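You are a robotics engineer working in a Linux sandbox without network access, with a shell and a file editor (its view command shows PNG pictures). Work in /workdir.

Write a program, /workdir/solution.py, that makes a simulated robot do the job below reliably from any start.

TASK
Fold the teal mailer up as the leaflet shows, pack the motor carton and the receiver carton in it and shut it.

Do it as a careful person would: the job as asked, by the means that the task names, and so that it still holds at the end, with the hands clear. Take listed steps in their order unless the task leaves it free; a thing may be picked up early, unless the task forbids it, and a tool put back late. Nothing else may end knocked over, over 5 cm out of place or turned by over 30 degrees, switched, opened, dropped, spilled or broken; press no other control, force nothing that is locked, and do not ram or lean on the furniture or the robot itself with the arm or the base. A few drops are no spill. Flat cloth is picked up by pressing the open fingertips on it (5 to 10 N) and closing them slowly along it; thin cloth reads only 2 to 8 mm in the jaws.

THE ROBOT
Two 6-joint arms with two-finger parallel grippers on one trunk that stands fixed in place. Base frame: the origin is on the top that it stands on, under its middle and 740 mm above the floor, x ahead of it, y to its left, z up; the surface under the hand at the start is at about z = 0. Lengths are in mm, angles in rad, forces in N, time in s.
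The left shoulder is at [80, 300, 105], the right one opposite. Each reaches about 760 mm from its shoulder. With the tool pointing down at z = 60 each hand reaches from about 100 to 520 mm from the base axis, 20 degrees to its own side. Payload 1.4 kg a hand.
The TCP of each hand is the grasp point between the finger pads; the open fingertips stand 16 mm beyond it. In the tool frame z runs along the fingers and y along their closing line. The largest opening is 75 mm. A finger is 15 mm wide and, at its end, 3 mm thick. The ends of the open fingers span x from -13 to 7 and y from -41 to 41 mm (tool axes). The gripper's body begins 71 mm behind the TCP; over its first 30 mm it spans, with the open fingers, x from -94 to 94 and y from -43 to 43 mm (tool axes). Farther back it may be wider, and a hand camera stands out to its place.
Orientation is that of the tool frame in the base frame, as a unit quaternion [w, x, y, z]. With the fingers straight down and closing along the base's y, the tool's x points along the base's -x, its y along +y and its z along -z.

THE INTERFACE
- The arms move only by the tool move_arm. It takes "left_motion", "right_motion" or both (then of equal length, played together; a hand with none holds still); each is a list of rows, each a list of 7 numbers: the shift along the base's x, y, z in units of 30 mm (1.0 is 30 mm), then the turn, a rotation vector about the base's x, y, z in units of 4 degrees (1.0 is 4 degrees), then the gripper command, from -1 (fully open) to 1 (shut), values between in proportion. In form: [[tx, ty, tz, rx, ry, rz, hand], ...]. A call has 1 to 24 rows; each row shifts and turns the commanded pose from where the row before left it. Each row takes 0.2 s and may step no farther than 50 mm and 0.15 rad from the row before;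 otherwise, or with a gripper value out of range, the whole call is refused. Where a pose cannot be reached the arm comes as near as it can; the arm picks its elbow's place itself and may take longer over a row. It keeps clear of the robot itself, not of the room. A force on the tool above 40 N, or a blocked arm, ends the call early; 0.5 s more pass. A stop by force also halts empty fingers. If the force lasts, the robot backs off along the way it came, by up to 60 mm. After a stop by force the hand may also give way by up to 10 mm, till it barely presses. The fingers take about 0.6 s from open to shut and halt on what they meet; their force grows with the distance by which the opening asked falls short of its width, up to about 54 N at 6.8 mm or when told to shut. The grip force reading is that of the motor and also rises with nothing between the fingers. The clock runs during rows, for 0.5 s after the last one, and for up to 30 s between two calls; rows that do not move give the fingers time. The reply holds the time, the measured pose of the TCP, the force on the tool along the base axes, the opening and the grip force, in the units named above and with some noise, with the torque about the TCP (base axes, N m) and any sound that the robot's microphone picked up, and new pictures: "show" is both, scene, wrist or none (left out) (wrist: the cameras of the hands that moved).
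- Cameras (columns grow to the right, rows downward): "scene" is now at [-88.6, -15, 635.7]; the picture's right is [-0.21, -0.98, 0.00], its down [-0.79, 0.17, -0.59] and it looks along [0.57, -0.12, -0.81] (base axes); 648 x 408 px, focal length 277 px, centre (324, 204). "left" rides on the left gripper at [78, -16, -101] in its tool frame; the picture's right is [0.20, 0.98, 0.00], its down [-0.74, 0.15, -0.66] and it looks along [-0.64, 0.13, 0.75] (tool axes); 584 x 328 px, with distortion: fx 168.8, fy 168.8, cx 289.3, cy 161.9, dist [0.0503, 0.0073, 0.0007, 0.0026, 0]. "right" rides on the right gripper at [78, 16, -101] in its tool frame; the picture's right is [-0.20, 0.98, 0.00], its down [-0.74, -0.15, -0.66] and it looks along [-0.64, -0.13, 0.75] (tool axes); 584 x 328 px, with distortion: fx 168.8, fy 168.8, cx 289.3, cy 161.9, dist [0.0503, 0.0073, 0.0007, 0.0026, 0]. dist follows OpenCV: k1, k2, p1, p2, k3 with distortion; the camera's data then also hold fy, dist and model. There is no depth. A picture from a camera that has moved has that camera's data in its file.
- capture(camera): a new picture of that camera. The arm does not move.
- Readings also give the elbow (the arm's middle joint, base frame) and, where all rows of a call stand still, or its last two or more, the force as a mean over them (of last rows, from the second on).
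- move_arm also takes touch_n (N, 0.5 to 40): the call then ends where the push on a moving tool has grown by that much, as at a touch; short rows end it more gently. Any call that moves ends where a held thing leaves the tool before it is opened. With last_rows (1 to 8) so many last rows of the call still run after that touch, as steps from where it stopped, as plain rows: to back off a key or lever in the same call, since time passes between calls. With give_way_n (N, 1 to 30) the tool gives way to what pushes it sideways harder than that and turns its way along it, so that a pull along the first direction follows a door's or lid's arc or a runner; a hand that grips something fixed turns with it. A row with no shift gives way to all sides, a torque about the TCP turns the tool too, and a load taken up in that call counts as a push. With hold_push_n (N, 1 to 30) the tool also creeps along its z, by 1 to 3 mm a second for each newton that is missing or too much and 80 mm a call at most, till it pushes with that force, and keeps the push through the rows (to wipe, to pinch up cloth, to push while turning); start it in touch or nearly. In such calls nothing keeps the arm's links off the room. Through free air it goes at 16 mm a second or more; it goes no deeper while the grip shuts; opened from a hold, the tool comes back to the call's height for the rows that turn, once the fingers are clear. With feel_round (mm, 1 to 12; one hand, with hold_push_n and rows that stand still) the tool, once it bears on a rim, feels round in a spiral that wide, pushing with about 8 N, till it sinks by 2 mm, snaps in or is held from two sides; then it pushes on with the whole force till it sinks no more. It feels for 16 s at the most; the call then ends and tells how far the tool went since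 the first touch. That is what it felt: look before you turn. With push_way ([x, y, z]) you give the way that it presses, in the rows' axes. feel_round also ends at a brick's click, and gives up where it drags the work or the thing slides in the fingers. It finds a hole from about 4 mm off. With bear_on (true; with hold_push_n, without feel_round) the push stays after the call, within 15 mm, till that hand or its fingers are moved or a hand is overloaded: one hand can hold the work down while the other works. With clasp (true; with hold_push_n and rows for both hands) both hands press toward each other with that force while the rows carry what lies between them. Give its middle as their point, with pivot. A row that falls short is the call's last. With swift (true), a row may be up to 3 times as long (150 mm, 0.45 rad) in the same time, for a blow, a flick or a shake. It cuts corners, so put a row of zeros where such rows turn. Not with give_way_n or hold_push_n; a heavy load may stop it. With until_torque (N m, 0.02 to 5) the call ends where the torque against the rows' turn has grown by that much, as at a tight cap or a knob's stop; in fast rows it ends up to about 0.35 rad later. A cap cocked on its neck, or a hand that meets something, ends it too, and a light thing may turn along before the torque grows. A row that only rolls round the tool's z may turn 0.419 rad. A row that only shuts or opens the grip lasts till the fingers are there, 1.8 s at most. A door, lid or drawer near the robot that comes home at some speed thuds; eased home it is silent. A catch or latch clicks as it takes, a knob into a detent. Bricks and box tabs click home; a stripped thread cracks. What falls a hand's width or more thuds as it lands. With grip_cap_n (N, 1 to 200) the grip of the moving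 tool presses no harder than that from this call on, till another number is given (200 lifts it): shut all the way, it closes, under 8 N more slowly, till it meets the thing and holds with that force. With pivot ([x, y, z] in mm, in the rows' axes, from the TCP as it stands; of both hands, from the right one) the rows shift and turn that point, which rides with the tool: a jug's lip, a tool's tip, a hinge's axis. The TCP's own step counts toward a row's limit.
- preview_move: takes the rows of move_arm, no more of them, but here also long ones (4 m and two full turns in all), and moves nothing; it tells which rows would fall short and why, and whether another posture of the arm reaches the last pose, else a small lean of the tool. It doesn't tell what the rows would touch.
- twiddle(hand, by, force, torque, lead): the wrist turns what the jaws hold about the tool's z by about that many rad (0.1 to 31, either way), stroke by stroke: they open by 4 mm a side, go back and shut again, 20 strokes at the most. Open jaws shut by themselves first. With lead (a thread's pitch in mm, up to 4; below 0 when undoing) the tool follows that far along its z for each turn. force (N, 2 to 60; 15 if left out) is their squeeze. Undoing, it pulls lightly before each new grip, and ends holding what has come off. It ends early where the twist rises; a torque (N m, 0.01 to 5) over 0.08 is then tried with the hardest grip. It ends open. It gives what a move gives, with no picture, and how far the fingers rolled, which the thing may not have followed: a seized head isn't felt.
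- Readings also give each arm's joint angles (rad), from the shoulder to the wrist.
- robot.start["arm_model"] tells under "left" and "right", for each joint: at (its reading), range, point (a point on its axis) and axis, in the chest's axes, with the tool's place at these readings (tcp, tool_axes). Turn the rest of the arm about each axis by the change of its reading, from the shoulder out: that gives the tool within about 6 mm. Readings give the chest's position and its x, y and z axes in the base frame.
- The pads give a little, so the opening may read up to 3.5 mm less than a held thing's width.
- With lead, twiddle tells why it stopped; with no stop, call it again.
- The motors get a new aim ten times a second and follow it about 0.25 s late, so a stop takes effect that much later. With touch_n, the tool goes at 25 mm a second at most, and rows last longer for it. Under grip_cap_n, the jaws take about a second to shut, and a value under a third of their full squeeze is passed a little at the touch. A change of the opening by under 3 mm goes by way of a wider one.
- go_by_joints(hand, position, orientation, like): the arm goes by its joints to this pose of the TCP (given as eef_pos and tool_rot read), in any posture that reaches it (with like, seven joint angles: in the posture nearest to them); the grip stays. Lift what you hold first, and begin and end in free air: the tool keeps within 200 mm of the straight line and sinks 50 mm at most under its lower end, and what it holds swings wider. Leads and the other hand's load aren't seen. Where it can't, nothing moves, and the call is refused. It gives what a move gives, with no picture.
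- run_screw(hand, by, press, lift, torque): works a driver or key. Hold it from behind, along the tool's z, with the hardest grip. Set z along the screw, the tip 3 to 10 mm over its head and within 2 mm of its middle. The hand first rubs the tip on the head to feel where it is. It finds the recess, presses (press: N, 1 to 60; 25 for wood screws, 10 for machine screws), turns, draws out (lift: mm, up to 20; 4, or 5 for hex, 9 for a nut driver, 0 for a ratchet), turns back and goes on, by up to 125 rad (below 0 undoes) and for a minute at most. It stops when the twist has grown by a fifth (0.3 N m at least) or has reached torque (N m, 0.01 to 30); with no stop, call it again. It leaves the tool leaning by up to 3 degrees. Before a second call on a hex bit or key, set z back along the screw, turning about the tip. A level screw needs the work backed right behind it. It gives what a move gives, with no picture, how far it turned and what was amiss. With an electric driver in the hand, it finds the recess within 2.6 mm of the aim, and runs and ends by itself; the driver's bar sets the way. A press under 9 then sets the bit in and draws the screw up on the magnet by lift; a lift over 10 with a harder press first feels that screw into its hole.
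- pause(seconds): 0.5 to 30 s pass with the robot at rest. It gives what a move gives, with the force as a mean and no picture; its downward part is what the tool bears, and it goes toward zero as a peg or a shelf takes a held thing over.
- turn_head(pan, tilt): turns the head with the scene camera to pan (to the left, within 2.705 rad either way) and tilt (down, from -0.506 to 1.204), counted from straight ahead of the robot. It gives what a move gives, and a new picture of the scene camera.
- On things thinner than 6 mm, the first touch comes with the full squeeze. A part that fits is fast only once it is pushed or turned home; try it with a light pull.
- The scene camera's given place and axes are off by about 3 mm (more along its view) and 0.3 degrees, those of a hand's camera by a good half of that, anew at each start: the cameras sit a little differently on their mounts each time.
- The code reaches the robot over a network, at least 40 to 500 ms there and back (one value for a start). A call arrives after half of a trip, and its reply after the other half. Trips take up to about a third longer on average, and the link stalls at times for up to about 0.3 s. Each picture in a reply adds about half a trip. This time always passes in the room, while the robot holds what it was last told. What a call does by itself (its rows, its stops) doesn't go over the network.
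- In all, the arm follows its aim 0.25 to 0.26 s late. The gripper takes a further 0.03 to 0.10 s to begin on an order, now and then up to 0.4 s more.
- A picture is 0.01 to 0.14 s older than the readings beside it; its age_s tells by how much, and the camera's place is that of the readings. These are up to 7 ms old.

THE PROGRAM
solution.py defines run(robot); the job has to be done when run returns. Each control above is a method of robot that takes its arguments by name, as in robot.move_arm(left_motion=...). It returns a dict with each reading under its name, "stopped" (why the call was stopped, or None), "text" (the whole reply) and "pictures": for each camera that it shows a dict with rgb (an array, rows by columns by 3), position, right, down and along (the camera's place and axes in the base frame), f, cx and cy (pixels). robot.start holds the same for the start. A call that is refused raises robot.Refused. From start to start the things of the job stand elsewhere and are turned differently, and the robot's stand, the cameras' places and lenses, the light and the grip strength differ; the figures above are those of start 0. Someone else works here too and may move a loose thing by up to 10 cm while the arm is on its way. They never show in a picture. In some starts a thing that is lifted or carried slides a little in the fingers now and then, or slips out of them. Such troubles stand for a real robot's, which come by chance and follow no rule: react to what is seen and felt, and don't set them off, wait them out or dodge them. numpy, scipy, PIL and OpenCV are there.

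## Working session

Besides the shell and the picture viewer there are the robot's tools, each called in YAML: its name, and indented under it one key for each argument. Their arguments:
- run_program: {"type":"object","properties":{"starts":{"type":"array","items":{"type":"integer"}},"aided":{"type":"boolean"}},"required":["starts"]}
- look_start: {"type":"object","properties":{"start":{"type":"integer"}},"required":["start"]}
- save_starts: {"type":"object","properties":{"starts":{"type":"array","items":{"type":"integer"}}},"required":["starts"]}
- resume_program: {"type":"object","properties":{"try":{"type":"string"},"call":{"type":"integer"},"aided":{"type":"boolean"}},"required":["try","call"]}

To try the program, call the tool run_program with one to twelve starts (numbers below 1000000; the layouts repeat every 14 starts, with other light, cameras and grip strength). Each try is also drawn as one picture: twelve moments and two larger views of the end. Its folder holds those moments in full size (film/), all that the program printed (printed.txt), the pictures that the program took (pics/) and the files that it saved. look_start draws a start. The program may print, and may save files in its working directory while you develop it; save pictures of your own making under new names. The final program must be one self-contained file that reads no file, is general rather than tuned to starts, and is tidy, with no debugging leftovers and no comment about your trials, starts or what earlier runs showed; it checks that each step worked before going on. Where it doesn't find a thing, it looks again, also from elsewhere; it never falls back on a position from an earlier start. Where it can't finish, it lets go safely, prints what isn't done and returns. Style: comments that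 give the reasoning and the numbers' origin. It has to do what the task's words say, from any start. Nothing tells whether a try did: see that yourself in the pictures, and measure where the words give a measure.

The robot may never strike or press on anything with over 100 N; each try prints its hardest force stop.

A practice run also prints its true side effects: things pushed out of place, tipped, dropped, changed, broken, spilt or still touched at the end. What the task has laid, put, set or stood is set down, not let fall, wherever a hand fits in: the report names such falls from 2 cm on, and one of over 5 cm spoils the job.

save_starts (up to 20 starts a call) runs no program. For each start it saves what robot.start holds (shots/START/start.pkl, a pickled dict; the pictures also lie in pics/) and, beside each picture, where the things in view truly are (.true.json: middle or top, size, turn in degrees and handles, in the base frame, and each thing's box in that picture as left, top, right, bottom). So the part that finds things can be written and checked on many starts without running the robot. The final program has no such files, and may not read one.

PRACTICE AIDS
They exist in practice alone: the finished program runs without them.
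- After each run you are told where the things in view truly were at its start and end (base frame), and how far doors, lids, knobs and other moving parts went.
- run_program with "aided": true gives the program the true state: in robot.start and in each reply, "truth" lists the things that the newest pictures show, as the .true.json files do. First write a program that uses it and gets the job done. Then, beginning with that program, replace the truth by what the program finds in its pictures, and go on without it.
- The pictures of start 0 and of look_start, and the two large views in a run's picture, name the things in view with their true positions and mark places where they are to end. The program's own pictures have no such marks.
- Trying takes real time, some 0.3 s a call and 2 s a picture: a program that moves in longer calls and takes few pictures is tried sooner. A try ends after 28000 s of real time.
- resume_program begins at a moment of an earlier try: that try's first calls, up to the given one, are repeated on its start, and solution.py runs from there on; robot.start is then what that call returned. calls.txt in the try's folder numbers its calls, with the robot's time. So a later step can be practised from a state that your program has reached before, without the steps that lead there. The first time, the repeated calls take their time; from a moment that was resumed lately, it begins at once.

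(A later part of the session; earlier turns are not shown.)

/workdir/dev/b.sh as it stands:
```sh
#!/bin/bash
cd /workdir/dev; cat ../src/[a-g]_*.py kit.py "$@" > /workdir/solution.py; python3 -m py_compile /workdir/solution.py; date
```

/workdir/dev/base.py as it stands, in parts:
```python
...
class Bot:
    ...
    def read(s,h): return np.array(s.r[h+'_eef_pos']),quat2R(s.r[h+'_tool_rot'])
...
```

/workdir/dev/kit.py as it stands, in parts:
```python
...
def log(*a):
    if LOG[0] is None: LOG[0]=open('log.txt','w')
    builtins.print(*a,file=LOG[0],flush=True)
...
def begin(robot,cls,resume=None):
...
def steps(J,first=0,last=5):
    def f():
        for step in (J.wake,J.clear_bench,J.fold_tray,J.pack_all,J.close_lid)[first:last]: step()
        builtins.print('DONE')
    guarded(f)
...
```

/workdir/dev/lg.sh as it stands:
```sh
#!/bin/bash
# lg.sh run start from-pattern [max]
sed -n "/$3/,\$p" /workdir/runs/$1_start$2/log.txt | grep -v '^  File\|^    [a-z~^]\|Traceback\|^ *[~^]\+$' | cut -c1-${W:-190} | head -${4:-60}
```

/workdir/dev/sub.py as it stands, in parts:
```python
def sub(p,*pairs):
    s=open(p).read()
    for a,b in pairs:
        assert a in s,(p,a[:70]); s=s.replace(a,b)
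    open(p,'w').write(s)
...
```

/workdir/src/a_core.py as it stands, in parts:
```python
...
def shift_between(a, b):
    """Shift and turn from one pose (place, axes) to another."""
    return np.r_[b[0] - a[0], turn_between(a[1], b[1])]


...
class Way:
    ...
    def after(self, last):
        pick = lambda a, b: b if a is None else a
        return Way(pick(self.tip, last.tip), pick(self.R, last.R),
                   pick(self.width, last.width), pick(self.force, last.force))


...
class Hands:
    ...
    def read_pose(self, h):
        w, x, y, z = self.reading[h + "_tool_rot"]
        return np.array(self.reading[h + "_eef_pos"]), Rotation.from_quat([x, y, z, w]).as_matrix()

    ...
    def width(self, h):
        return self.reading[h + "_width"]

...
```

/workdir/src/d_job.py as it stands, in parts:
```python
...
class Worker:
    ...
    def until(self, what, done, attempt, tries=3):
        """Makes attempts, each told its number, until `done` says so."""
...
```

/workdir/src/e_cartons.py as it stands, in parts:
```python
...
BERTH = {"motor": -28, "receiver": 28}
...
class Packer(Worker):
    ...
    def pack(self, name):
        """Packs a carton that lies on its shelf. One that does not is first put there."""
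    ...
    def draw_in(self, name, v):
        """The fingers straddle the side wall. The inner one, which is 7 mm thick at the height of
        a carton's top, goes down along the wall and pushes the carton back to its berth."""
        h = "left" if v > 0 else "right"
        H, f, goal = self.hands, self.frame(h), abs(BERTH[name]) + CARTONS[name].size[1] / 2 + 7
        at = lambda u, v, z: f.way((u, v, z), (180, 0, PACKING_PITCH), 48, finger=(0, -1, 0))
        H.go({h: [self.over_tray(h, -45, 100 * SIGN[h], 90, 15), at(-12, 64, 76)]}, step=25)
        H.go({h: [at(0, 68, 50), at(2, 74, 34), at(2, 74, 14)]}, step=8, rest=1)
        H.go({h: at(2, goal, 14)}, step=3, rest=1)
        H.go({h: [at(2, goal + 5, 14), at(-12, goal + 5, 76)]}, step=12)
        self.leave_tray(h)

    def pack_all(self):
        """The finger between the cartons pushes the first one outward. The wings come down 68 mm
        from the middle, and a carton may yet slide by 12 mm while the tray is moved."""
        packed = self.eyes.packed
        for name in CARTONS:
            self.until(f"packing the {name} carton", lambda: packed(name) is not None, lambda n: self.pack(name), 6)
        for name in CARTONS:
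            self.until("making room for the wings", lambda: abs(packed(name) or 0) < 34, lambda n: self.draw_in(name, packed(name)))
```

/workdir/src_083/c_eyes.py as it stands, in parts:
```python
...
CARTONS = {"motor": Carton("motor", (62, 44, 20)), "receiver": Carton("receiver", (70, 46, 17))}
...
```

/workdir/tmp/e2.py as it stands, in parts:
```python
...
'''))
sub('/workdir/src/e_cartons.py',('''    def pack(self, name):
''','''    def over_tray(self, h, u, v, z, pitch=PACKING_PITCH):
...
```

```bash
cd /workdir; for r in 083_start114 083_start2001 083_start124 079_start124 081_start119; do echo "--- $r"; grep -a 'M(' runs/$r/log.txt | grep -av 'peek' | awk '{m=""; for(i=1;i<=NF;i++) if($i ~ /^[MR]\(/) m=m" "$i; print $1,$3,m}' | head -22 | tr '\n' ';' | cut -c1-900; echo; done; ls runs/073_start119 | head -5; grep -c 'M(' runs/073_*/log.txt
```

```text
--- 083_start114
#283 leave_tray  M(2,-26,13,-2);#293 pack  M(2,-26,13,-2);#308 leave_tray  M(4,-33,13,1) R(0,28,12,1);#322 leave_tray  M(4,-34,13,1) R(-1,27,12,1);#339 tuck_flap  M(4,-33,13,1) R(0,28,12,1);#345 carry  M(4,-34,13,1) R(-0,27,12,1);#352 wing  M(4,-34,14,1) R(-1,27,13,1);#357 let_go  M(4,-33,13,1) R(-1,28,12,1);#363 carry  M(4,-32,14,0) R(-1,28,12,1);#370 wing  M(4,-32,15,1) R(-1,28,13,1);#381 let_go  M(4,-34,13,1) R(-1,27,12,1);#406 shut  M(1,-34,13,1) R(-3,29,12,1);#418 reopen  M(2,-34,13,1) R(-3,29,12,1);#424 carry  M(3,-34,13,1) R(-2,29,12,1);#435 let_go  M(2,-34,13,1) R(-3,29,12,1);#460 shut  M(2,-34,13,1) R(-3,31,12,1);#472 reopen  M(1,-35,13,1) R(-4,31,12,1);#483 look_round  M(0,-35,13,1) R(-5,31,12,1);

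--- 083_start2001
#270 leave_tray  M(4,-29,13,-2);#280 pack  M(4,-29,13,-2);#295 leave_tray  M(5,-36,13,4) R(1,28,12,1);#309 leave_tray  M(6,-36,13,4) R(2,28,12,1);#326 tuck_flap  M(6,-34,13,4) R(1,29,12,1);#332 carry  M(5,-35,13,4) R(2,29,12,1);#342 wing  M(5,-35,14,4) R(1,28,14,1);#347 let_go  M(5,-35,13,4) R(2,29,12,1);#353 carry  M(5,-35,14,4) R(1,29,12,0);#360 wing  M(5,-35,16,4) R(1,29,13,1);#371 let_go  M(5,-35,13,4) R(1,30,12,1);#396 shut  M(2,-36,13,4) R(-0,29,12,1);#408 reopen  M(2,-36,13,4) R(-1,29,12,1);#414 carry  M(2,-36,13,5) R(-1,29,12,1);#425 let_go  M(3,-36,13,4) R(-2,30,12,1);#450 shut  M(1,-37,13,5) R(-3,30,12,1);#462 reopen  M(1,-37,13,5) R(-2,30,12,1);#468 carry  M(3,-36,13,6) R(-3,31,12,2);#479 let_go  M(4,-36,13,6) R(-4,32,12,1);#504 shut  M(9,-36,13,7) R(-0,33,12,2);

--- 083_start124
#271 leave_tray  M(0,-27,13,-1);#281 pack  M(0,-27,13,-1);#296 leave_tray  M(2,-34,13,2) R(-1,25,12,1);#310 leave_tray  M(2,-35,13,2) R(-1,25,12,1);#323 leave_tray  M(3,-35,13,3) R(-1,24,12,2);#336 leave_tray  M(3,-35,13,3) R(-1,25,12,2);#344 carry  M(3,-35,13,3) R(-2,24,12,2);#349 let_go  M(3,-34,13,3) R(-2,25,12,2);#364 tuck_flap  M(2,-34,13,2) R(-2,25,12,1);#370 carry  M(3,-34,14,2) R(-1,25,13,1);#380 wing  M(3,-35,14,2) R(-1,24,13,1);#385 let_go  M(3,-35,13,3) R(-2,24,12,1);#391 carry  M(3,-34,13,3) R(-1,25,12,1);#401 wing  M(2,-34,15,3) R(-2,25,12,1);#412 let_go  M(3,-34,13,2) R(-1,25,12,1);#437 shut  M(1,-35,13,3) R(-3,25,12,1);#449 reopen  M(2,-35,13,2) R(-3,25,12,1);#455 carry  M(2,-35,13,2) R(-2,25,12,0);#466 let_go  M(2,-35,13,3) R(-3,25,12,1);#491 shut  M(0,-36,13,3) R(-4,26,12,0);#503 reopen  M(0,-36,13,3) R(-5,26,12,0);#509 carry  M(-0,-36,13,3) R(-4,26,12,1);

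--- 079_start124

--- 081_start119
#314 let_go  M(-0,-36,13,1) R(1,24,12,1);#320 carry  M(-1,-37,13,2) R(2,24,12,1);#327 wing  M(-0,-36,14,2) R(2,25,12,1);#341 let_go  M(-1,-37,13,1) R(1,23,12,1);#366 shut  M(-2,-37,13,3) R(-0,25,12,2);#380 reopen  M(-1,-37,13,3) R(-0,25,12,2);#386 carry  M(-1,-38,13,3) R(1,25,12,1);#400 let_go  M(-1,-38,13,3) R(1,24,12,1);#425 shut  M(-3,-40,13,3) R(-1,26,12,1);#439 reopen  M(-3,-40,13,3) R(-2,26,12,1);#450 look_round  M(-17,-42,13,0) R(-12,25,12,0);

calls.txt
ck.pkl
film
film.png
log.txt
runs/073_start114/log.txt:23
runs/073_start115/log.txt:23
runs/073_start116/log.txt:25
runs/073_start117/log.txt:23
runs/073_start118/log.txt:23
runs/073_start119/log.txt:25
runs/073_start120/log.txt:23
runs/073_start121/log.txt:23
runs/073_start122/log.txt:23
runs/073_start123/log.txt:23
runs/073_start124/log.txt:0
runs/073_start125/log.txt:23
```

```bash
cd /workdir; W=200 dev/lg.sh 083 114 'shutting the lid' 42
```

```text
== #339 t668 real 1011 shutting the lid
== #339 t668 real 1011 opening the lid again
== #339 t668 real 1011 folding the left wing
#345 t682 carry [245. -33.   8.] err [-1.5  0.6  0.3] tilt 0 front=90(-2) M(4,-34,13,1) R(-0,27,12,1)
#352 t699 wing [247. -36.   7.] err [-0.6 -0.5 -0.5] tilt 1 Lwing=92(-0) tuck=51(-0) M(4,-34,14,1) R(-1,27,13,1)
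== #352 t699 real 1059 folding the right wing
#357 t708 let_go [247. -37.   7.] err [-0.5  0.1  0.3] tilt 0  M(4,-33,13,1) R(-1,28,12,1)
#363 t721 carry [242. -14. -10.] err [-1.   0.2 -0.2] tilt 1 lid=-1(+4) M(4,-32,14,0) R(-1,28,12,1)
#370 t739 wing [243. -11. -10.] err [-0.   0.1 -0.5] tilt 1 Rwing=93(-2) tuck=46(-0) M(4,-32,15,1) R(-1,28,13,1)
  ELBOW 356
  ELBOW 358
#381 t760 let_go [244.  -8. -10.] err [-0.4  0.   0.5] tilt 0 front=82(+0) M(4,-34,13,1) R(-1,27,12,1)
   peek#384 shut:1703 [244.  -9. -10.] 0 r [ 23.   6. 143.] F [ 1.  0. -1.] w 54.8 back=91 front=82 Lwing=92 lid=6 Rwing=93 tuck=99 M(4,-33,13,1) R(-1,28,12,1)
   peek#386 shut:1705 [244.  -9. -10.] 0 r [ 17.   6. 147.] F [ 0.  0. -1.] w 41.9  M(4,-33,13,1) R(0,28,12,1)
   peek#388 shut:1707 [244.  -9. -10.] 0 r [ -2.   6. 142.] F [-0. -1. -3.] w 41.6 lid=19 tuck=94 M(4,-33,13,1) R(0,28,12,1)
   peek#390 shut:1707 [244.  -9. -10.] 0 r [-22.   6. 125.] F [ 0. -1. -3.] w 41.9 lid=36 M(4,-33,13,1) R(-1,28,12,1)
   peek#392 shut:1707 [245.  -9. -10.] 0 r [-38.   4.  97.] F [ 2. -2. -4.] w 41.9 lid=56 M(4,-33,13,1) R(-1,28,12,1)
   peek#394 shut:1707 [249.  -7. -10.] 0 r [-44.   2.  95.] F [ 3. -2. -5.] w 41.9  M(3,-33,13,1) R(-1,28,12,1)
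   peek#396 shut:1708 [251. -12.  -9.] 0 r [-59.   9.  79.] F [-1.  0. -1.] w 60.4 lid=74 tuck=59 M(3,-34,13,1) R(-1,28,12,2)
   peek#398 shut:1711 [254.  -7.  -9.] 0 r [-63.   8.  62.] F [ -1.  -2. -13.] w 60.4 lid=86 tuck=24 M(2,-34,13,1) R(-2,29,12,1)
   peek#400 shut:1713 [252.  -5.  -9.] 0 r [-49.   7.  66.] F [  2.  -3. -13.] w 18.2  M(2,-34,13,1) R(-3,29,12,1)
#406 t794 shut [253.  -4.  -9.] err [-1.2 -0.3 -0.2] tilt 0 lid=51(+0) M(1,-34,13,1) R(-3,29,12,1)
== #406 t794 real 1258 opening the lid again
  UNREACH [325.1 -35.4 197. ] 6.9 [0.69, 0.42, 1.02, 1.52, 1.22, -0.68]
   peek#412 reopen:1660 [253.  -5.  -9.] 0 r [ 69.  12. 182.] F [ 1. -0.  0.] w 0.0 back=83 Linner=92 Ltop=88 lid=-21 tuck=53 M(1,-34,13,1) R(-3,29,12,1)
  UNREACH [325.1 -35.4 197. ] 6.9 [0.69, 0.42, 1.02, 1.52, 1.22, -0.68]
#418 t824 reopen [253.  -5.  -9.] err [-0.5  0.3 -0.2] tilt 0 Linner=91(-1) Ltop=88(+2) lid=-5(+3) M(2,-34,13,1) R(-3,29,12,1)
== #418 t824 real 1305 folding the left wing
== #418 t824 real 1305 folding the right wing
  ELBOW 358
#424 t835 carry [253. -15. -10.] err [-0.2 -0.5 -0. ] tilt 0 back=83(-0) front=88(+3) lid=-5(-1) M(3,-34,13,1) R(-2,29,12,1)
  ELBOW 356
  ELBOW 358
#435 t856 let_go [250. -14.  -9.] err [-0.5  0.6 -0.2] tilt 0  M(2,-34,13,1) R(-3,29,12,1)
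   peek#438 shut:1703 [250. -14.  -9.] 0 r [ 26.   8. 145.] F [ 1.  1. -1.] w 42.2 lid=34 tuck=63 M(2,-34,13,1) R(-3,29,12,1)
   peek#440 shut:1705 [253. -14.  -9.] 0 r [ 12.   7. 142.] F [ 1. -0. -4.] w 28.4 lid=39 M(2,-34,13,1) R(-3,30,12,1)
   peek#442 shut:1707 [253. -14.  -9.] 0 r [ -8.   7. 128.] F [ 1.  1. -2.] w 28.4 lid=54 M(2,-34,13,1) R(-3,30,12,1)
   peek#444 shut:1707 [253. -14.  -9.] 0 r [-23.   7. 113.] F [ 1.  1. -2.] w 28.4 lid=67 M(2,-34,13,1) R(-3,30,12,1)
   peek#446 shut:1707 [255. -15.  -9.] 0 r [-35.   6.  93.] F [ 2. -0. -2.] w 28.1 lid=82 M(1,-33,13,1) R(-3,30,12,1)
   peek#448 shut:1707 [262. -13. -10.] 0 r [-41.   6.  89.] F [ 2. -1. -4.] w 28.1 lid=85 tuck=50 M(1,-34,13,1) R(-3,30,12,1)
   peek#450 shut:1708 [262. -13.  -9.] 0 r [-61.  14.  77.] F [-1. -0. -2.] w 60.1  M(1,-35,13,0) R(-3,30,12,0)
   peek#452 shut:1711 [266.  -6. -10.] 0 r [-64.  15.  62.] F [ -1.  -2. -13.] w 60.1 lid=91 tuck=22 M(1,-34,13,1) R(-3,30,12,1)
```

```bash
cd /workdir; python3 - <<'E'
import sys; sys.path.insert(0,'/workdir/dev')
from sub import *
p='/workdir/src/e_cartons.py'
s=open(p).read()
a=s.index('    def pack_all')
s=s[:a]+'''    def pack_all(self):
        """Letting go of the second carton pushes the first one outward. The wings come down 68 mm
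        from the middle, so a carton 37 mm off it has 8 mm left for its turn and for sliding."""
        packed = self.eyes.packed
        for name in CARTONS:
            self.until(f"packing the {name} carton", lambda: packed(name) is not None, lambda n: self.pack(name), 6)
        for name in CARTONS:
            with contextlib.suppress(GiveUp):       # the lid may shut all the same, and that is checked
                self.until("making room for the wings", lambda: abs(packed(name) or 0) < 37,
                           lambda n: self.draw_in(name, packed(name) or BERTH[name]), 2)
'''
open(p,'w').write(s)
sub(p,("which is 7 mm thick at the height of","which is 5 mm thick at the height of"),("size[1] / 2 + 7","size[1] / 2 + 5"))
E
sed -n '/def draw_in/,$p' src/e_cartons.py; diff src/f_fold.py src_080/f_fold.py && echo fold_same
cat > dev/s3.py <<'E'
def anch(s,r,h): log('   anchor',h,s.robot.n,shift_between(s.command[h],s.read_pose(h))*[1,1,1,57,57,57],s.width(h))
after(Hands,'anchor',anch)
def pkd(s,r,name): log('   packed',name,r and round(r,1))
after(Eyes,'packed',pkd)
def run(robot):
    J=begin(robot,Folder); steps(J)
E
dev/b.sh s3.py
```

```text
    def draw_in(self, name, v):
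        """The fingers straddle the side wall. The inner one, which is 5 mm thick at the height of
        a carton's top, goes down along the wall and pushes the carton back to its berth."""
        h = "left" if v > 0 else "right"
        H, f, goal = self.hands, self.frame(h), abs(BERTH[name]) + CARTONS[name].size[1] / 2 + 5
        at = lambda u, v, z: f.way((u, v, z), (180, 0, PACKING_PITCH), 48, finger=(0, -1, 0))
        H.go({h: [self.over_tray(h, -45, 100 * SIGN[h], 90, 15), at(-12, 64, 76)]}, step=25)
        H.go({h: [at(0, 68, 50), at(2, 74, 34), at(2, 74, 14)]}, step=8, rest=1)
        H.go({h: at(2, goal, 14)}, step=3, rest=1)
        H.go({h: [at(2, goal + 5, 14), at(-12, goal + 5, 76)]}, step=12)
        self.leave_tray(h)

    def pack_all(self):
        """Letting go of the second carton pushes the first one outward. The wings come down 68 mm
        from the middle, so a carton 37 mm off it has 8 mm left for its turn and for sliding."""
        packed = self.eyes.packed
        for name in CARTONS:
            self.until(f"packing the {name} carton", lambda: packed(name) is not None, lambda n: self.pack(name), 6)
        for name in CARTONS:
            with contextlib.suppress(GiveUp):       # the lid may shut all the same, and that is checked
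                self.until("making room for the wings", lambda: abs(packed(name) or 0) < 37,
                           lambda n: self.draw_in(name, packed(name) or BERTH[name]), 2)
fold_same
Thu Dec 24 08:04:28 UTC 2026
```

run_program:
  starts: [3000,3001,3002,3003,3004,3005,3006,3007,3008,3009,3010,3011]
  aided: true

```text
start 3000: the program ran to its end; ended at 718 s after 352 calls; force stops 0; side effects: none; picture: runs/087_start3000/film.png
truly, at the start (base frame, mm): teal mailer middle [282.0, -81.0, 2.0], turned 55.0 degrees; motor carton middle [251.0, -448.0, 10.0], turned -119.0 degrees; teal mailer inside top [279.0, -79.0, 3.0], turned 55.0 degrees; receiver carton middle [308.0, 159.0, 9.0], turned 37.0 degrees; scrap tray middle [152.0, -620.0, 11.0], turned 90.0 degrees; new propeller middle [292.0, -635.0, 17.0], turned 90.0 degrees; teal mailer right inner wall middle [385.0, 67.0, 2.0], turned to -0.0 degrees (shut 90.0, open 0.0); teal mailer right wall top middle [366.0, 40.0, 2.0], turned to -0.0 degrees (shut 90.0, open 0.0); teal mailer right back ear middle [276.0, 46.0, 2.0], turned to 0.0 degrees (shut 90.0, open 0.0); teal mailer right lid wing middle [207.0, 86.0, 2.0], turned to 0.0 degrees (shut 90.0, open 0.0); teal mailer right outer wall middle [347.0, 12.0, 2.0], turned to -0.0 degrees (shut 90.0, open 0.0); teal mailer left inner wall middle [179.0, -230.0, 2.0], turned to -0.0 degrees (shut 90.0, open 0.0); wire guard middle [187.0, -850.0, 93.0], turned 90.0 degrees; cracked propeller middle [187.0, -850.0, 67.0], turned 90.0 degrees; teal mailer left wall top middle [197.0, -203.0, 2.0], turned to -0.0 degrees (shut 90.0, open 0.0); teal mailer left front ear middle [288.0, -209.0, 2.0], turned to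 -0.0 degrees (shut 90.0, open 0.0)
truly, at the end (base frame, mm): teal mailer left wall top middle [256.0, 68.0, 63.0], turned to 82.6 degrees (shut 90.0, open 0.0); teal mailer left front ear middle [228.0, 72.0, 31.0], turned to 89.4 degrees (shut 90.0, open 0.0); teal mailer right wall top middle [231.0, -91.0, 63.0], turned to 83.8 degrees (shut 90.0, open 0.0); teal mailer left outer wall middle [257.0, 71.0, 32.0], turned to 89.6 degrees (shut 90.0, open 0.0); teal mailer left inner wall middle [256.0, 64.0, 34.0], turned to 96.7 degrees (shut 90.0, open 0.0); teal mailer right outer wall middle [230.0, -94.0, 32.0], turned to 89.6 degrees (shut 90.0, open 0.0); teal mailer right inner wall middle [231.0, -87.0, 34.0], turned to 95.5 degrees (shut 90.0, open 0.0); teal mailer lid middle [245.0, -12.0, 60.0], turned to 92.3 degrees (shut 90.0, open 0.0); teal mailer front wall middle [194.0, -3.0, 32.0], turned to 87.7 degrees (shut 90.0, open 0.0); teal mailer tuck flap middle [198.0, -4.0, 31.0], turned to 87.1 degrees (shut 90.0, open 0.0); mailer leaflet middle [-170.0, -194.0, 133.0], turned 93.0 degrees; scrap tray middle [152.0, -620.0, 11.0], turned 90.0 degrees; new propeller middle [292.0, -635.0, 17.0], turned 90.0 degrees; propeller block middle [292.0, -635.0, 9.0], turned 90.0 degrees
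truly, parts that move: teal mailer right inner wall turns from 90 (shut) to 0 (open) degrees: -0 at the start, -0 to 109.4 on the way, 95.5 at the end; teal mailer right wall top turns from 90 (shut) to 0 (open) degrees: -0 at the start, -0 to 99.1 on the way, 83.8 at the end; teal mailer right back ear turns from 90 (shut) to 0 (open) degrees: 0 at the start, -39.7 to 171.6 on the way, 89.4 at the end; teal mailer right lid wing turns from 90 (shut) to 0 (open) degrees: 0 at the start, 0 to 172 on the way, 96.1 at the end; teal mailer right outer wall turns from 90 (shut) to 0 (open) degrees: -0 at the start, -0 to 90.4 on the way, 89.6 at the end; teal mailer left inner wall turns from 90 (shut) to 0 (open) degrees: -0 at the start, -0 to 109.1 on the way, 96.7 at the end; teal mailer left wall top turns from 90 (shut) to 0 (open) degrees: -0 at the start, -0 to 98.6 on the way, 82.6 at the end; teal mailer left front ear turns from 90 (shut) to 0 (open) degrees: -0 at the start, -22.6 to 162.7 on the way, 89.4 at the end
DONE

start 3001: the program ran to its end; ended at 697 s after 357 calls; force stops 0; side effects: none; picture: runs/087_start3001/film.png
truly, at the start (base frame, mm): teal mailer middle [183.0, -43.0, 2.0], turned 79.0 degrees; motor carton middle [268.0, -310.0, 10.0], turned -176.0 degrees; teal mailer inside top [179.0, -42.0, 3.0], turned 79.0 degrees; receiver carton middle [253.0, 306.0, 9.0], turned 109.0 degrees; teal mailer left front ear middle [241.0, -157.0, 2.0], turned to -0.0 degrees (shut 90.0, open 0.0); teal mailer right inner wall middle [217.0, 135.0, 2.0], turned to -0.0 degrees (shut 90.0, open 0.0); teal mailer left inner wall middle [149.0, -221.0, 2.0], turned to -0.0 degrees (shut 90.0, open 0.0); teal mailer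 right wall top middle [211.0, 102.0, 2.0], turned to -0.0 degrees (shut 90.0, open 0.0); teal mailer left wall top middle [155.0, -188.0, 2.0], turned to -0.0 degrees (shut 90.0, open 0.0); teal mailer front wall middle [261.0, -58.0, 2.0], turned to 0.0 degrees (shut 90.0, open 0.0); teal mailer left outer wall middle [162.0, -155.0, 2.0], turned to -0.0 degrees (shut 90.0, open 0.0); teal mailer right front ear middle [279.0, 42.0, 2.0], turned to -0.0 degrees (shut 90.0, open 0.0); teal mailer right outer wall middle [205.0, 69.0, 2.0], turned to -0.0 degrees (shut 90.0, open 0.0); new propeller middle [242.0, -585.0, 17.0], turned 90.0 degrees; propeller block middle [242.0, -585.0, 9.0], turned 90.0 degrees; teal mailer right back ear middle [126.0, 71.0, 2.0], turned to 0.0 degrees (shut 90.0, open 0.0)
truly, at the end (base frame, mm): teal mailer left wall top middle [261.0, 64.0, 63.0], turned to 85.2 degrees (shut 90.0, open 0.0); teal mailer right wall top middle [230.0, -94.0, 63.0], turned to 82.4 degrees (shut 90.0, open 0.0); teal mailer left outer wall middle [262.0, 67.0, 32.0], turned to 89.6 degrees (shut 90.0, open 0.0); teal mailer right outer wall middle [230.0, -97.0, 32.0], turned to 89.6 degrees (shut 90.0, open 0.0); teal mailer left inner wall middle [261.0, 60.0, 33.0], turned to 94.1 degrees (shut 90.0, open 0.0); teal mailer right inner wall middle [231.0, -90.0, 34.0], turned to 96.8 degrees (shut 90.0, open 0.0); teal mailer front wall middle [197.0, -5.0, 32.0], turned to 88.8 degrees (shut 90.0, open 0.0); teal mailer tuck flap middle [200.0, -6.0, 31.0], turned to 87.6 degrees (shut 90.0, open 0.0); teal mailer lid middle [246.0, -15.0, 60.0], turned to 92.0 degrees (shut 90.0, open 0.0); new propeller middle [242.0, -585.0, 17.0], turned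 90.0 degrees; propeller block middle [242.0, -585.0, 9.0], turned 90.0 degrees; scrap tray middle [102.0, -570.0, 11.0], turned 90.0 degrees; mailer leaflet middle [-183.0, -57.0, 133.0], turned 96.0 degrees
truly, parts that move: teal mailer left front ear turns from 90 (shut) to 0 (open) degrees: -0 at the start, -21.8 to 162.8 on the way, 89.4 at the end; teal mailer right inner wall turns from 90 (shut) to 0 (open) degrees: -0 at the start, -0 to 109.9 on the way, 96.8 at the end; teal mailer left inner wall turns from 90 (shut) to 0 (open) degrees: -0 at the start, -0 to 109.8 on the way, 94.1 at the end; teal mailer right wall top turns from 90 (shut) to 0 (open) degrees: -0 at the start, -0 to 99.2 on the way, 82.4 at the end; teal mailer left wall top turns from 90 (shut) to 0 (open) degrees: -0 at the start, -0 to 98.9 on the way, 85.2 at the end; teal mailer front wall turns from 90 (shut) to 0 (open) degrees: 0 at the start, 0 to 144.9 on the way, 88.8 at the end; teal mailer left outer wall turns from 90 (shut) to 0 (open) degrees: -0 at the start, -0.1 to 90.4 on the way, 89.6 at the end; teal mailer right front ear turns from 90 (shut) to 0 (open) degrees: -0 at the start, -21.8 to 164.2 on the way, 89.4 at the end
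DONE

start 3002: the program ran to its end; ended at 785 s after 375 calls; force stops 0; side effects: none; picture: runs/087_start3002/film.png
truly, at the start (base frame, mm): teal mailer middle [261.0, -83.0, 2.0], turned 99.0 degrees; motor carton middle [277.0, -357.0, 10.0], turned -53.0 degrees; teal mailer inside top [257.0, -84.0, 3.0], turned 99.0 degrees; receiver carton middle [250.0, 218.0, 9.0], turned -4.0 degrees; teal mailer left inner wall middle [288.0, -262.0, 2.0], turned to -0.0 degrees (shut 90.0, open 0.0); teal mailer left front ear middle [353.0, -171.0, 2.0], turned to -0.0 degrees (shut 90.0, open 0.0); teal mailer left wall top middle [283.0, -229.0, 2.0], turned to -0.0 degrees (shut 90.0, open 0.0); teal mailer left outer wall middle [278.0, -196.0, 2.0], turned to -0.0 degrees (shut 90.0, open 0.0); teal mailer left back ear middle [199.0, -195.0, 2.0], turned to 0.0 degrees (shut 90.0, open 0.0); teal mailer front wall middle [339.0, -71.0, 2.0], turned to 0.0 degrees (shut 90.0, open 0.0); teal mailer right inner wall middle [233.0, 96.0, 2.0], turned to -0.0 degrees (shut 90.0, open 0.0); teal mailer right front ear middle [322.0, 29.0, 2.0], turned to -0.0 degrees (shut 90.0, open 0.0); teal mailer right wall top middle [238.0, 63.0, 2.0], turned to -0.0 degrees (shut 90.0, open 0.0); teal mailer left lid wing middle [120.0, -200.0, 2.0], turned to 0.0 degrees (shut 90.0, open 0.0); teal mailer back wall middle [182.0, -95.0, 2.0], turned to -0.0 degrees (shut 90.0, open 0.0); teal mailer right outer wall middle [243.0, 30.0, 2.0], turned to -0.0 degrees (shut 90.0, open 0.0)
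truly, at the end (base frame, mm): teal mailer left wall top middle [261.0, 66.0, 63.0], turned to 82.1 degrees (shut 90.0, open 0.0); teal mailer right wall top middle [231.0, -92.0, 63.0], turned to 83.8 degrees (shut 90.0, open 0.0); teal mailer left outer wall middle [262.0, 69.0, 32.0], turned to 89.6 degrees (shut 90.0, open 0.0); teal mailer left inner wall middle [261.0, 62.0, 34.0], turned to 97.1 degrees (shut 90.0, open 0.0); teal mailer right outer wall middle [231.0, -95.0, 32.0], turned to 89.6 degrees (shut 90.0, open 0.0); teal mailer right inner wall middle [232.0, -88.0, 34.0], turned to 95.5 degrees (shut 90.0, open 0.0); teal mailer front wall middle [198.0, -4.0, 32.0], turned to 89.3 degrees (shut 90.0, open 0.0); teal mailer lid middle [247.0, -13.0, 60.0], turned to 91.8 degrees (shut 90.0, open 0.0); teal mailer back wall middle [294.0, -22.0, 32.0], turned to 91.0 degrees (shut 90.0, open 0.0); scrap tray middle [152.0, -620.0, 11.0], turned 90.0 degrees; new propeller middle [292.0, -635.0, 17.0], turned 90.0 degrees; propeller block middle [292.0, -635.0, 9.0], turned 90.0 degrees; mailer leaflet middle [-171.0, -65.0, 133.0], turned 86.0 degrees
truly, parts that move: teal mailer left inner wall turns from 90 (shut) to 0 (open) degrees: -0 at the start, -0 to 109.2 on the way, 97.1 at the end; teal mailer left front ear turns from 90 (shut) to 0 (open) degrees: -0 at the start, -19.8 to 162.2 on the way, 89.4 at the end; teal mailer left wall top turns from 90 (shut) to 0 (open) degrees: -0 at the start, -0 to 98.5 on the way, 82.1 at the end; teal mailer left outer wall turns from 90 (shut) to 0 (open) degrees: -0 at the start, -0.1 to 90.4 on the way, 89.6 at the end; teal mailer left back ear turns from 90 (shut) to 0 (open) degrees: 0 at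 the start, -39.7 to 171.9 on the way, 89.4 at the end; teal mailer front wall turns from 90 (shut) to 0 (open) degrees: 0 at the start, 0 to 144.1 on the way, 89.3 at the end; teal mailer right inner wall turns from 90 (shut) to 0 (open) degrees: -0 at the start, -0 to 109.3 on the way, 95.5 at the end; teal mailer right front ear turns from 90 (shut) to 0 (open) degrees: -0 at the start, -19.8 to 164.7 on the way, 89.4 at the end
DONE

start 3003: the program ran to its end; ended at 716 s after 353 calls; force stops 0; side effects: none; picture: runs/087_start3003/film.png
truly, at the start (base frame, mm): teal mailer middle [168.0, -59.0, 2.0], turned 61.0 degrees; motor carton middle [264.0, -241.0, 10.0], turned -136.0 degrees; teal mailer inside top [164.0, -58.0, 3.0], turned 61.0 degrees; receiver carton middle [101.0, 179.0, 9.0], turned 1.0 degrees; teal mailer right inner wall middle [255.0, 99.0, 2.0], turned to -0.0 degrees (shut 90.0, open 0.0); teal mailer left front ear middle [187.0, -186.0, 2.0], turned to -0.0 degrees (shut 90.0, open 0.0); teal mailer front wall middle [237.0, -98.0, 2.0], turned to 0.0 degrees (shut 90.0, open 0.0); teal mailer right wall top middle [239.0, 70.0, 2.0], turned to -0.0 degrees (shut 90.0, open 0.0); teal mailer right outer wall middle [223.0, 40.0, 2.0], turned to -0.0 degrees (shut 90.0, open 0.0); teal mailer right front ear middle [285.0, -8.0, 2.0], turned to -0.0 degrees (shut 90.0, open 0.0); teal mailer left outer wall middle [113.0, -159.0, 2.0], turned to -0.0 degrees (shut 90.0, open 0.0); teal mailer left wall top middle [96.0, -189.0, 2.0], turned to -0.0 degrees (shut 90.0, open 0.0); new propeller middle [242.0, -585.0, 17.0], turned 90.0 degrees; teal mailer left inner wall middle [80.0, -218.0,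 2.0], turned to -0.0 degrees (shut 90.0, open 0.0); propeller block middle [242.0, -585.0, 9.0], turned 90.0 degrees; teal mailer right back ear middle [148.0, 67.0, 2.0], turned to 0.0 degrees (shut 90.0, open 0.0)
truly, at the end (base frame, mm): teal mailer left wall top middle [260.0, 58.0, 63.0], turned to 81.7 degrees (shut 90.0, open 0.0); teal mailer right wall top middle [232.0, -100.0, 63.0], turned to 82.6 degrees (shut 90.0, open 0.0); teal mailer left outer wall middle [260.0, 61.0, 32.0], turned to 89.6 degrees (shut 90.0, open 0.0); teal mailer right outer wall middle [232.0, -104.0, 32.0], turned to 89.6 degrees (shut 90.0, open 0.0); teal mailer left inner wall middle [259.0, 54.0, 34.0], turned to 97.5 degrees (shut 90.0, open 0.0); teal mailer right inner wall middle [233.0, -97.0, 34.0], turned to 96.7 degrees (shut 90.0, open 0.0); teal mailer front wall middle [197.0, -13.0, 32.0], turned to 88.8 degrees (shut 90.0, open 0.0); teal mailer tuck flap middle [200.0, -13.0, 31.0], turned to 87.6 degrees (shut 90.0, open 0.0); teal mailer lid middle [247.0, -21.0, 60.0], turned to 91.9 degrees (shut 90.0, open 0.0); new propeller middle [242.0, -585.0, 17.0], turned 90.0 degrees; propeller block middle [242.0, -585.0, 9.0], turned 90.0 degrees; scrap tray middle [102.0, -570.0, 11.0], turned 90.0 degrees; mailer leaflet middle [-180.0, 29.0, 133.0], turned 88.0 degrees
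truly, parts that move: teal mailer right inner wall turns from 90 (shut) to 0 (open) degrees: -0 at the start, -0 to 109.5 on the way, 96.7 at the end; teal mailer left front ear turns from 90 (shut) to 0 (open) degrees: -0 at the start, -20.3 to 168.5 on the way, 89.4 at the end; teal mailer front wall turns from 90 (shut) to 0 (open) degrees: 0 at the start, 0 to 144.3 on the way, 88.8 at the end; teal mailer right wall top turns from 90 (shut) to 0 (open) degrees: -0 at the start, -0 to 98.7 on the way, 82.6 at the end; teal mailer right outer wall turns from 90 (shut) to 0 (open) degrees: -0 at the start, -0 to 90.4 on the way, 89.6 at the end; teal mailer right front ear turns from 90 (shut) to 0 (open) degrees: -0 at the start, -20.3 to 163.5 on the way, 89.4 at the end; teal mailer left outer wall turns from 90 (shut) to 0 (open) degrees: -0 at the start, -0.1 to 90.4 on the way, 89.6 at the end; teal mailer left wall top turns from 90 (shut) to 0 (open) degrees: -0 at the start, -0 to 98.4 on the way, 81.7 at the end
DONE

start 3004: the program ran to its end; ended at 851 s after 366 calls; force stops 0; side effects: none; picture: runs/087_start3004/film.png
truly, at the start (base frame, mm): teal mailer middle [206.0, -107.0, 2.0], turned 95.0 degrees; motor carton middle [228.0, -418.0, 10.0], turned 145.0 degrees; teal mailer inside top [202.0, -108.0, 3.0], turned 95.0 degrees; receiver carton middle [1.0, 131.0, 9.0], turned 98.0 degrees; new propeller middle [192.0, -635.0, 17.0], turned 90.0 degrees; propeller block middle [192.0, -635.0, 9.0], turned 90.0 degrees; scrap tray middle [52.0, -620.0, 11.0], turned 90.0 degrees; wire guard middle [87.0, -850.0, 93.0], turned 90.0 degrees; cracked propeller middle [87.0, -850.0, 67.0], turned 90.0 degrees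; teal mailer right inner wall middle [190.0, 73.0, 2.0], turned to -0.0 degrees (shut 90.0, open 0.0); teal mailer right front ear middle [275.0, 0.0, 2.0], turned to -0.0 degrees (shut 90.0, open 0.0); teal mailer right wall top middle [193.0, 40.0, 2.0], turned to -0.0 degrees (shut 90.0, open 0.0); teal mailer left inner wall middle [222.0, -287.0, 2.0], turned to -0.0 degrees (shut 90.0, open 0.0); teal mailer right outer wall middle [196.0, 6.0, 2.0], turned to -0.0 degrees (shut 90.0, open 0.0); teal mailer left wall top middle [219.0, -255.0, 2.0], turned to -0.0 degrees (shut 90.0, open 0.0); teal mailer left outer wall middle [216.0, -221.0, 2.0], turned to -0.0 degrees (shut 90.0, open 0.0)
truly, at the end (base frame, mm): teal mailer right wall top middle [238.0, -98.0, 63.0], turned to 82.8 degrees (shut 90.0, open 0.0); teal mailer left wall top middle [261.0, 60.0, 63.0], turned to 81.9 degrees (shut 90.0, open 0.0); teal mailer right outer wall middle [238.0, -102.0, 32.0], turned to 89.6 degrees (shut 90.0, open 0.0); teal mailer left outer wall middle [262.0, 64.0, 32.0], turned to 89.6 degrees (shut 90.0, open 0.0); teal mailer right inner wall middle [239.0, -95.0, 34.0], turned to 96.5 degrees (shut 90.0, open 0.0); teal mailer left inner wall middle [261.0, 57.0, 34.0], turned to 97.3 degrees (shut 90.0, open 0.0); teal mailer lid middle [250.0, -19.0, 60.0], turned to 91.9 degrees (shut 90.0, open 0.0); teal mailer front wall middle [201.0, -12.0, 32.0], turned to 89.0 degrees (shut 90.0, open 0.0); teal mailer tuck flap middle [204.0, -12.0, 31.0], turned to 87.6 degrees (shut 90.0, open 0.0); new propeller middle [192.0, -635.0, 17.0], turned 90.0 degrees; propeller block middle [192.0, -635.0, 9.0], turned 90.0 degrees; scrap tray middle [52.0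, -620.0, 11.0], turned 90.0 degrees
truly, parts that move: teal mailer right inner wall turns from 90 (shut) to 0 (open) degrees: -0 at the start, -0 to 109.3 on the way, 96.5 at the end; teal mailer right front ear turns from 90 (shut) to 0 (open) degrees: -0 at the start, -21.3 to 167 on the way, 89.4 at the end; teal mailer right wall top turns from 90 (shut) to 0 (open) degrees: -0 at the start, -0 to 99.3 on the way, 82.8 at the end; teal mailer left inner wall turns from 90 (shut) to 0 (open) degrees: -0 at the start, -0 to 109.2 on the way, 97.3 at the end; teal mailer right outer wall turns from 90 (shut) to 0 (open) degrees: -0 at the start, -0.4 to 90.4 on the way, 89.6 at the end; teal mailer left wall top turns from 90 (shut) to 0 (open) degrees: -0 at the start, -0 to 99.2 on the way, 81.9 at the end; teal mailer left outer wall turns from 90 (shut) to 0 (open) degrees: -0 at the start, -0.1 to 90.4 on the way, 89.6 at the end; teal mailer left back ear turns from 90 (shut) to 0 (open) degrees: 0 at the start, -38.4 to 172 on the way, 89.4 at the end
DONE

start 3005: the program ran to its end; ended at 834 s after 369 calls; force stops 0; side effects: none; picture: runs/087_start3005/film.png
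truly, at the start (base frame, mm): teal mailer middle [197.0, -100.0, 2.0], turned 127.0 degrees; motor carton middle [221.0, -440.0, 10.0], turned -150.0 degrees; teal mailer inside top [194.0, -103.0, 3.0], turned 127.0 degrees; receiver carton middle [170.0, 207.0, 9.0], turned -2.0 degrees; new propeller middle [242.0, -635.0, 17.0], turned 90.0 degrees; propeller block middle [242.0, -635.0, 9.0], turned 90.0 degrees; scrap tray middle [102.0, -620.0, 11.0], turned 90.0 degrees; wire guard middle [137.0, -850.0, 93.0], turned 90.0 degrees; cracked propeller middle [137.0, -850.0, 67.0], turned 90.0 degrees; teal mailer right front ear middle [199.0, 27.0, 2.0], turned to -0.0 degrees (shut 90.0, open 0.0); teal mailer left lid wing middle [127.0, -270.0, 2.0], turned to 0.0 degrees (shut 90.0, open 0.0); teal mailer front wall middle [260.0, -53.0, 2.0], turned to 0.0 degrees (shut 90.0, open 0.0); testbed leaflet middle [-137.0, -850.0, 133.0], turned 90.0 degrees; teal mailer left inner wall middle [305.0, -245.0, 2.0], turned to -0.0 degrees (shut 90.0, open 0.0); teal mailer left back ear middle [195.0, -228.0, 2.0], turned to 0.0 degrees (shut 90.0, open 0.0); teal mailer right inner wall middle [89.0, 45.0, 2.0], turned to -0.0 degrees (shut 90.0, open 0.0)
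truly, at the end (base frame, mm): teal mailer left wall top middle [259.0, 61.0, 63.0], turned to 84.6 degrees (shut 90.0, open 0.0); teal mailer right wall top middle [231.0, -97.0, 63.0], turned to 81.6 degrees (shut 90.0, open 0.0); teal mailer left outer wall middle [260.0, 64.0, 32.0], turned to 89.6 degrees (shut 90.0, open 0.0); teal mailer right outer wall middle [231.0, -100.0, 32.0], turned to 89.6 degrees (shut 90.0, open 0.0); teal mailer left inner wall middle [259.0, 57.0, 34.0], turned to 94.7 degrees (shut 90.0, open 0.0); teal mailer right inner wall middle [232.0, -93.0, 34.0], turned to 97.7 degrees (shut 90.0, open 0.0); teal mailer front wall middle [196.0, -9.0, 32.0], turned to 88.6 degrees (shut 90.0, open 0.0); teal mailer lid middle [246.0, -18.0, 60.0], turned to 92.0 degrees (shut 90.0, open 0.0); teal mailer tuck flap middle [200.0, -10.0, 31.0], turned to 87.5 degrees (shut 90.0, open 0.0); teal mailer back wall middle [293.0, -26.0, 32.0], turned to 90.8 degrees (shut 90.0, open 0.0); new propeller middle [242.0, -635.0, 17.0], turned 90.0 degrees; propeller block middle [242.0, -635.0, 9.0], turned 90.0 degrees; scrap tray middle [102.0, -620.0, 11.0], turned 90.0 degrees; mailer leaflet middle [-223.0, -173.0, 133.0], turned 93.0 degrees
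truly, parts that move: teal mailer right front ear turns from 90 (shut) to 0 (open) degrees: -0 at the start, -20 to 159 on the way, 89.4 at the end; teal mailer left lid wing turns from 90 (shut) to 0 (open) degrees: 0 at the start, 0 to 171.7 on the way, 96.9 at the end; teal mailer front wall turns from 90 (shut) to 0 (open) degrees: 0 at the start, 0 to 144.1 on the way, 88.6 at the end; teal mailer left inner wall turns from 90 (shut) to 0 (open) degrees: -0 at the start, -0 to 108.6 on the way, 94.7 at the end; teal mailer left back ear turns from 90 (shut) to 0 (open) degrees: 0 at the start, -31.3 to 171.9 on the way, 89.4 at the end; teal mailer right inner wall turns from 90 (shut) to 0 (open) degrees: -0 at the start, -0 to 100.2 on the way, 97.7 at the end; teal mailer left wall top turns from 90 (shut) to 0 (open) degrees: -0 at the start, -0 to 98.7 on the way, 84.6 at the end; teal mailer left outer wall turns from 90 (shut) to 0 (open) degrees: -0 at the start, -0.1 to 90.4 on the way, 89.6 at the end
DONE

start 3006: the program ran to its end; ended at 783 s after 385 calls; force stops 0; side effects: none; picture: runs/087_start3006/film.png
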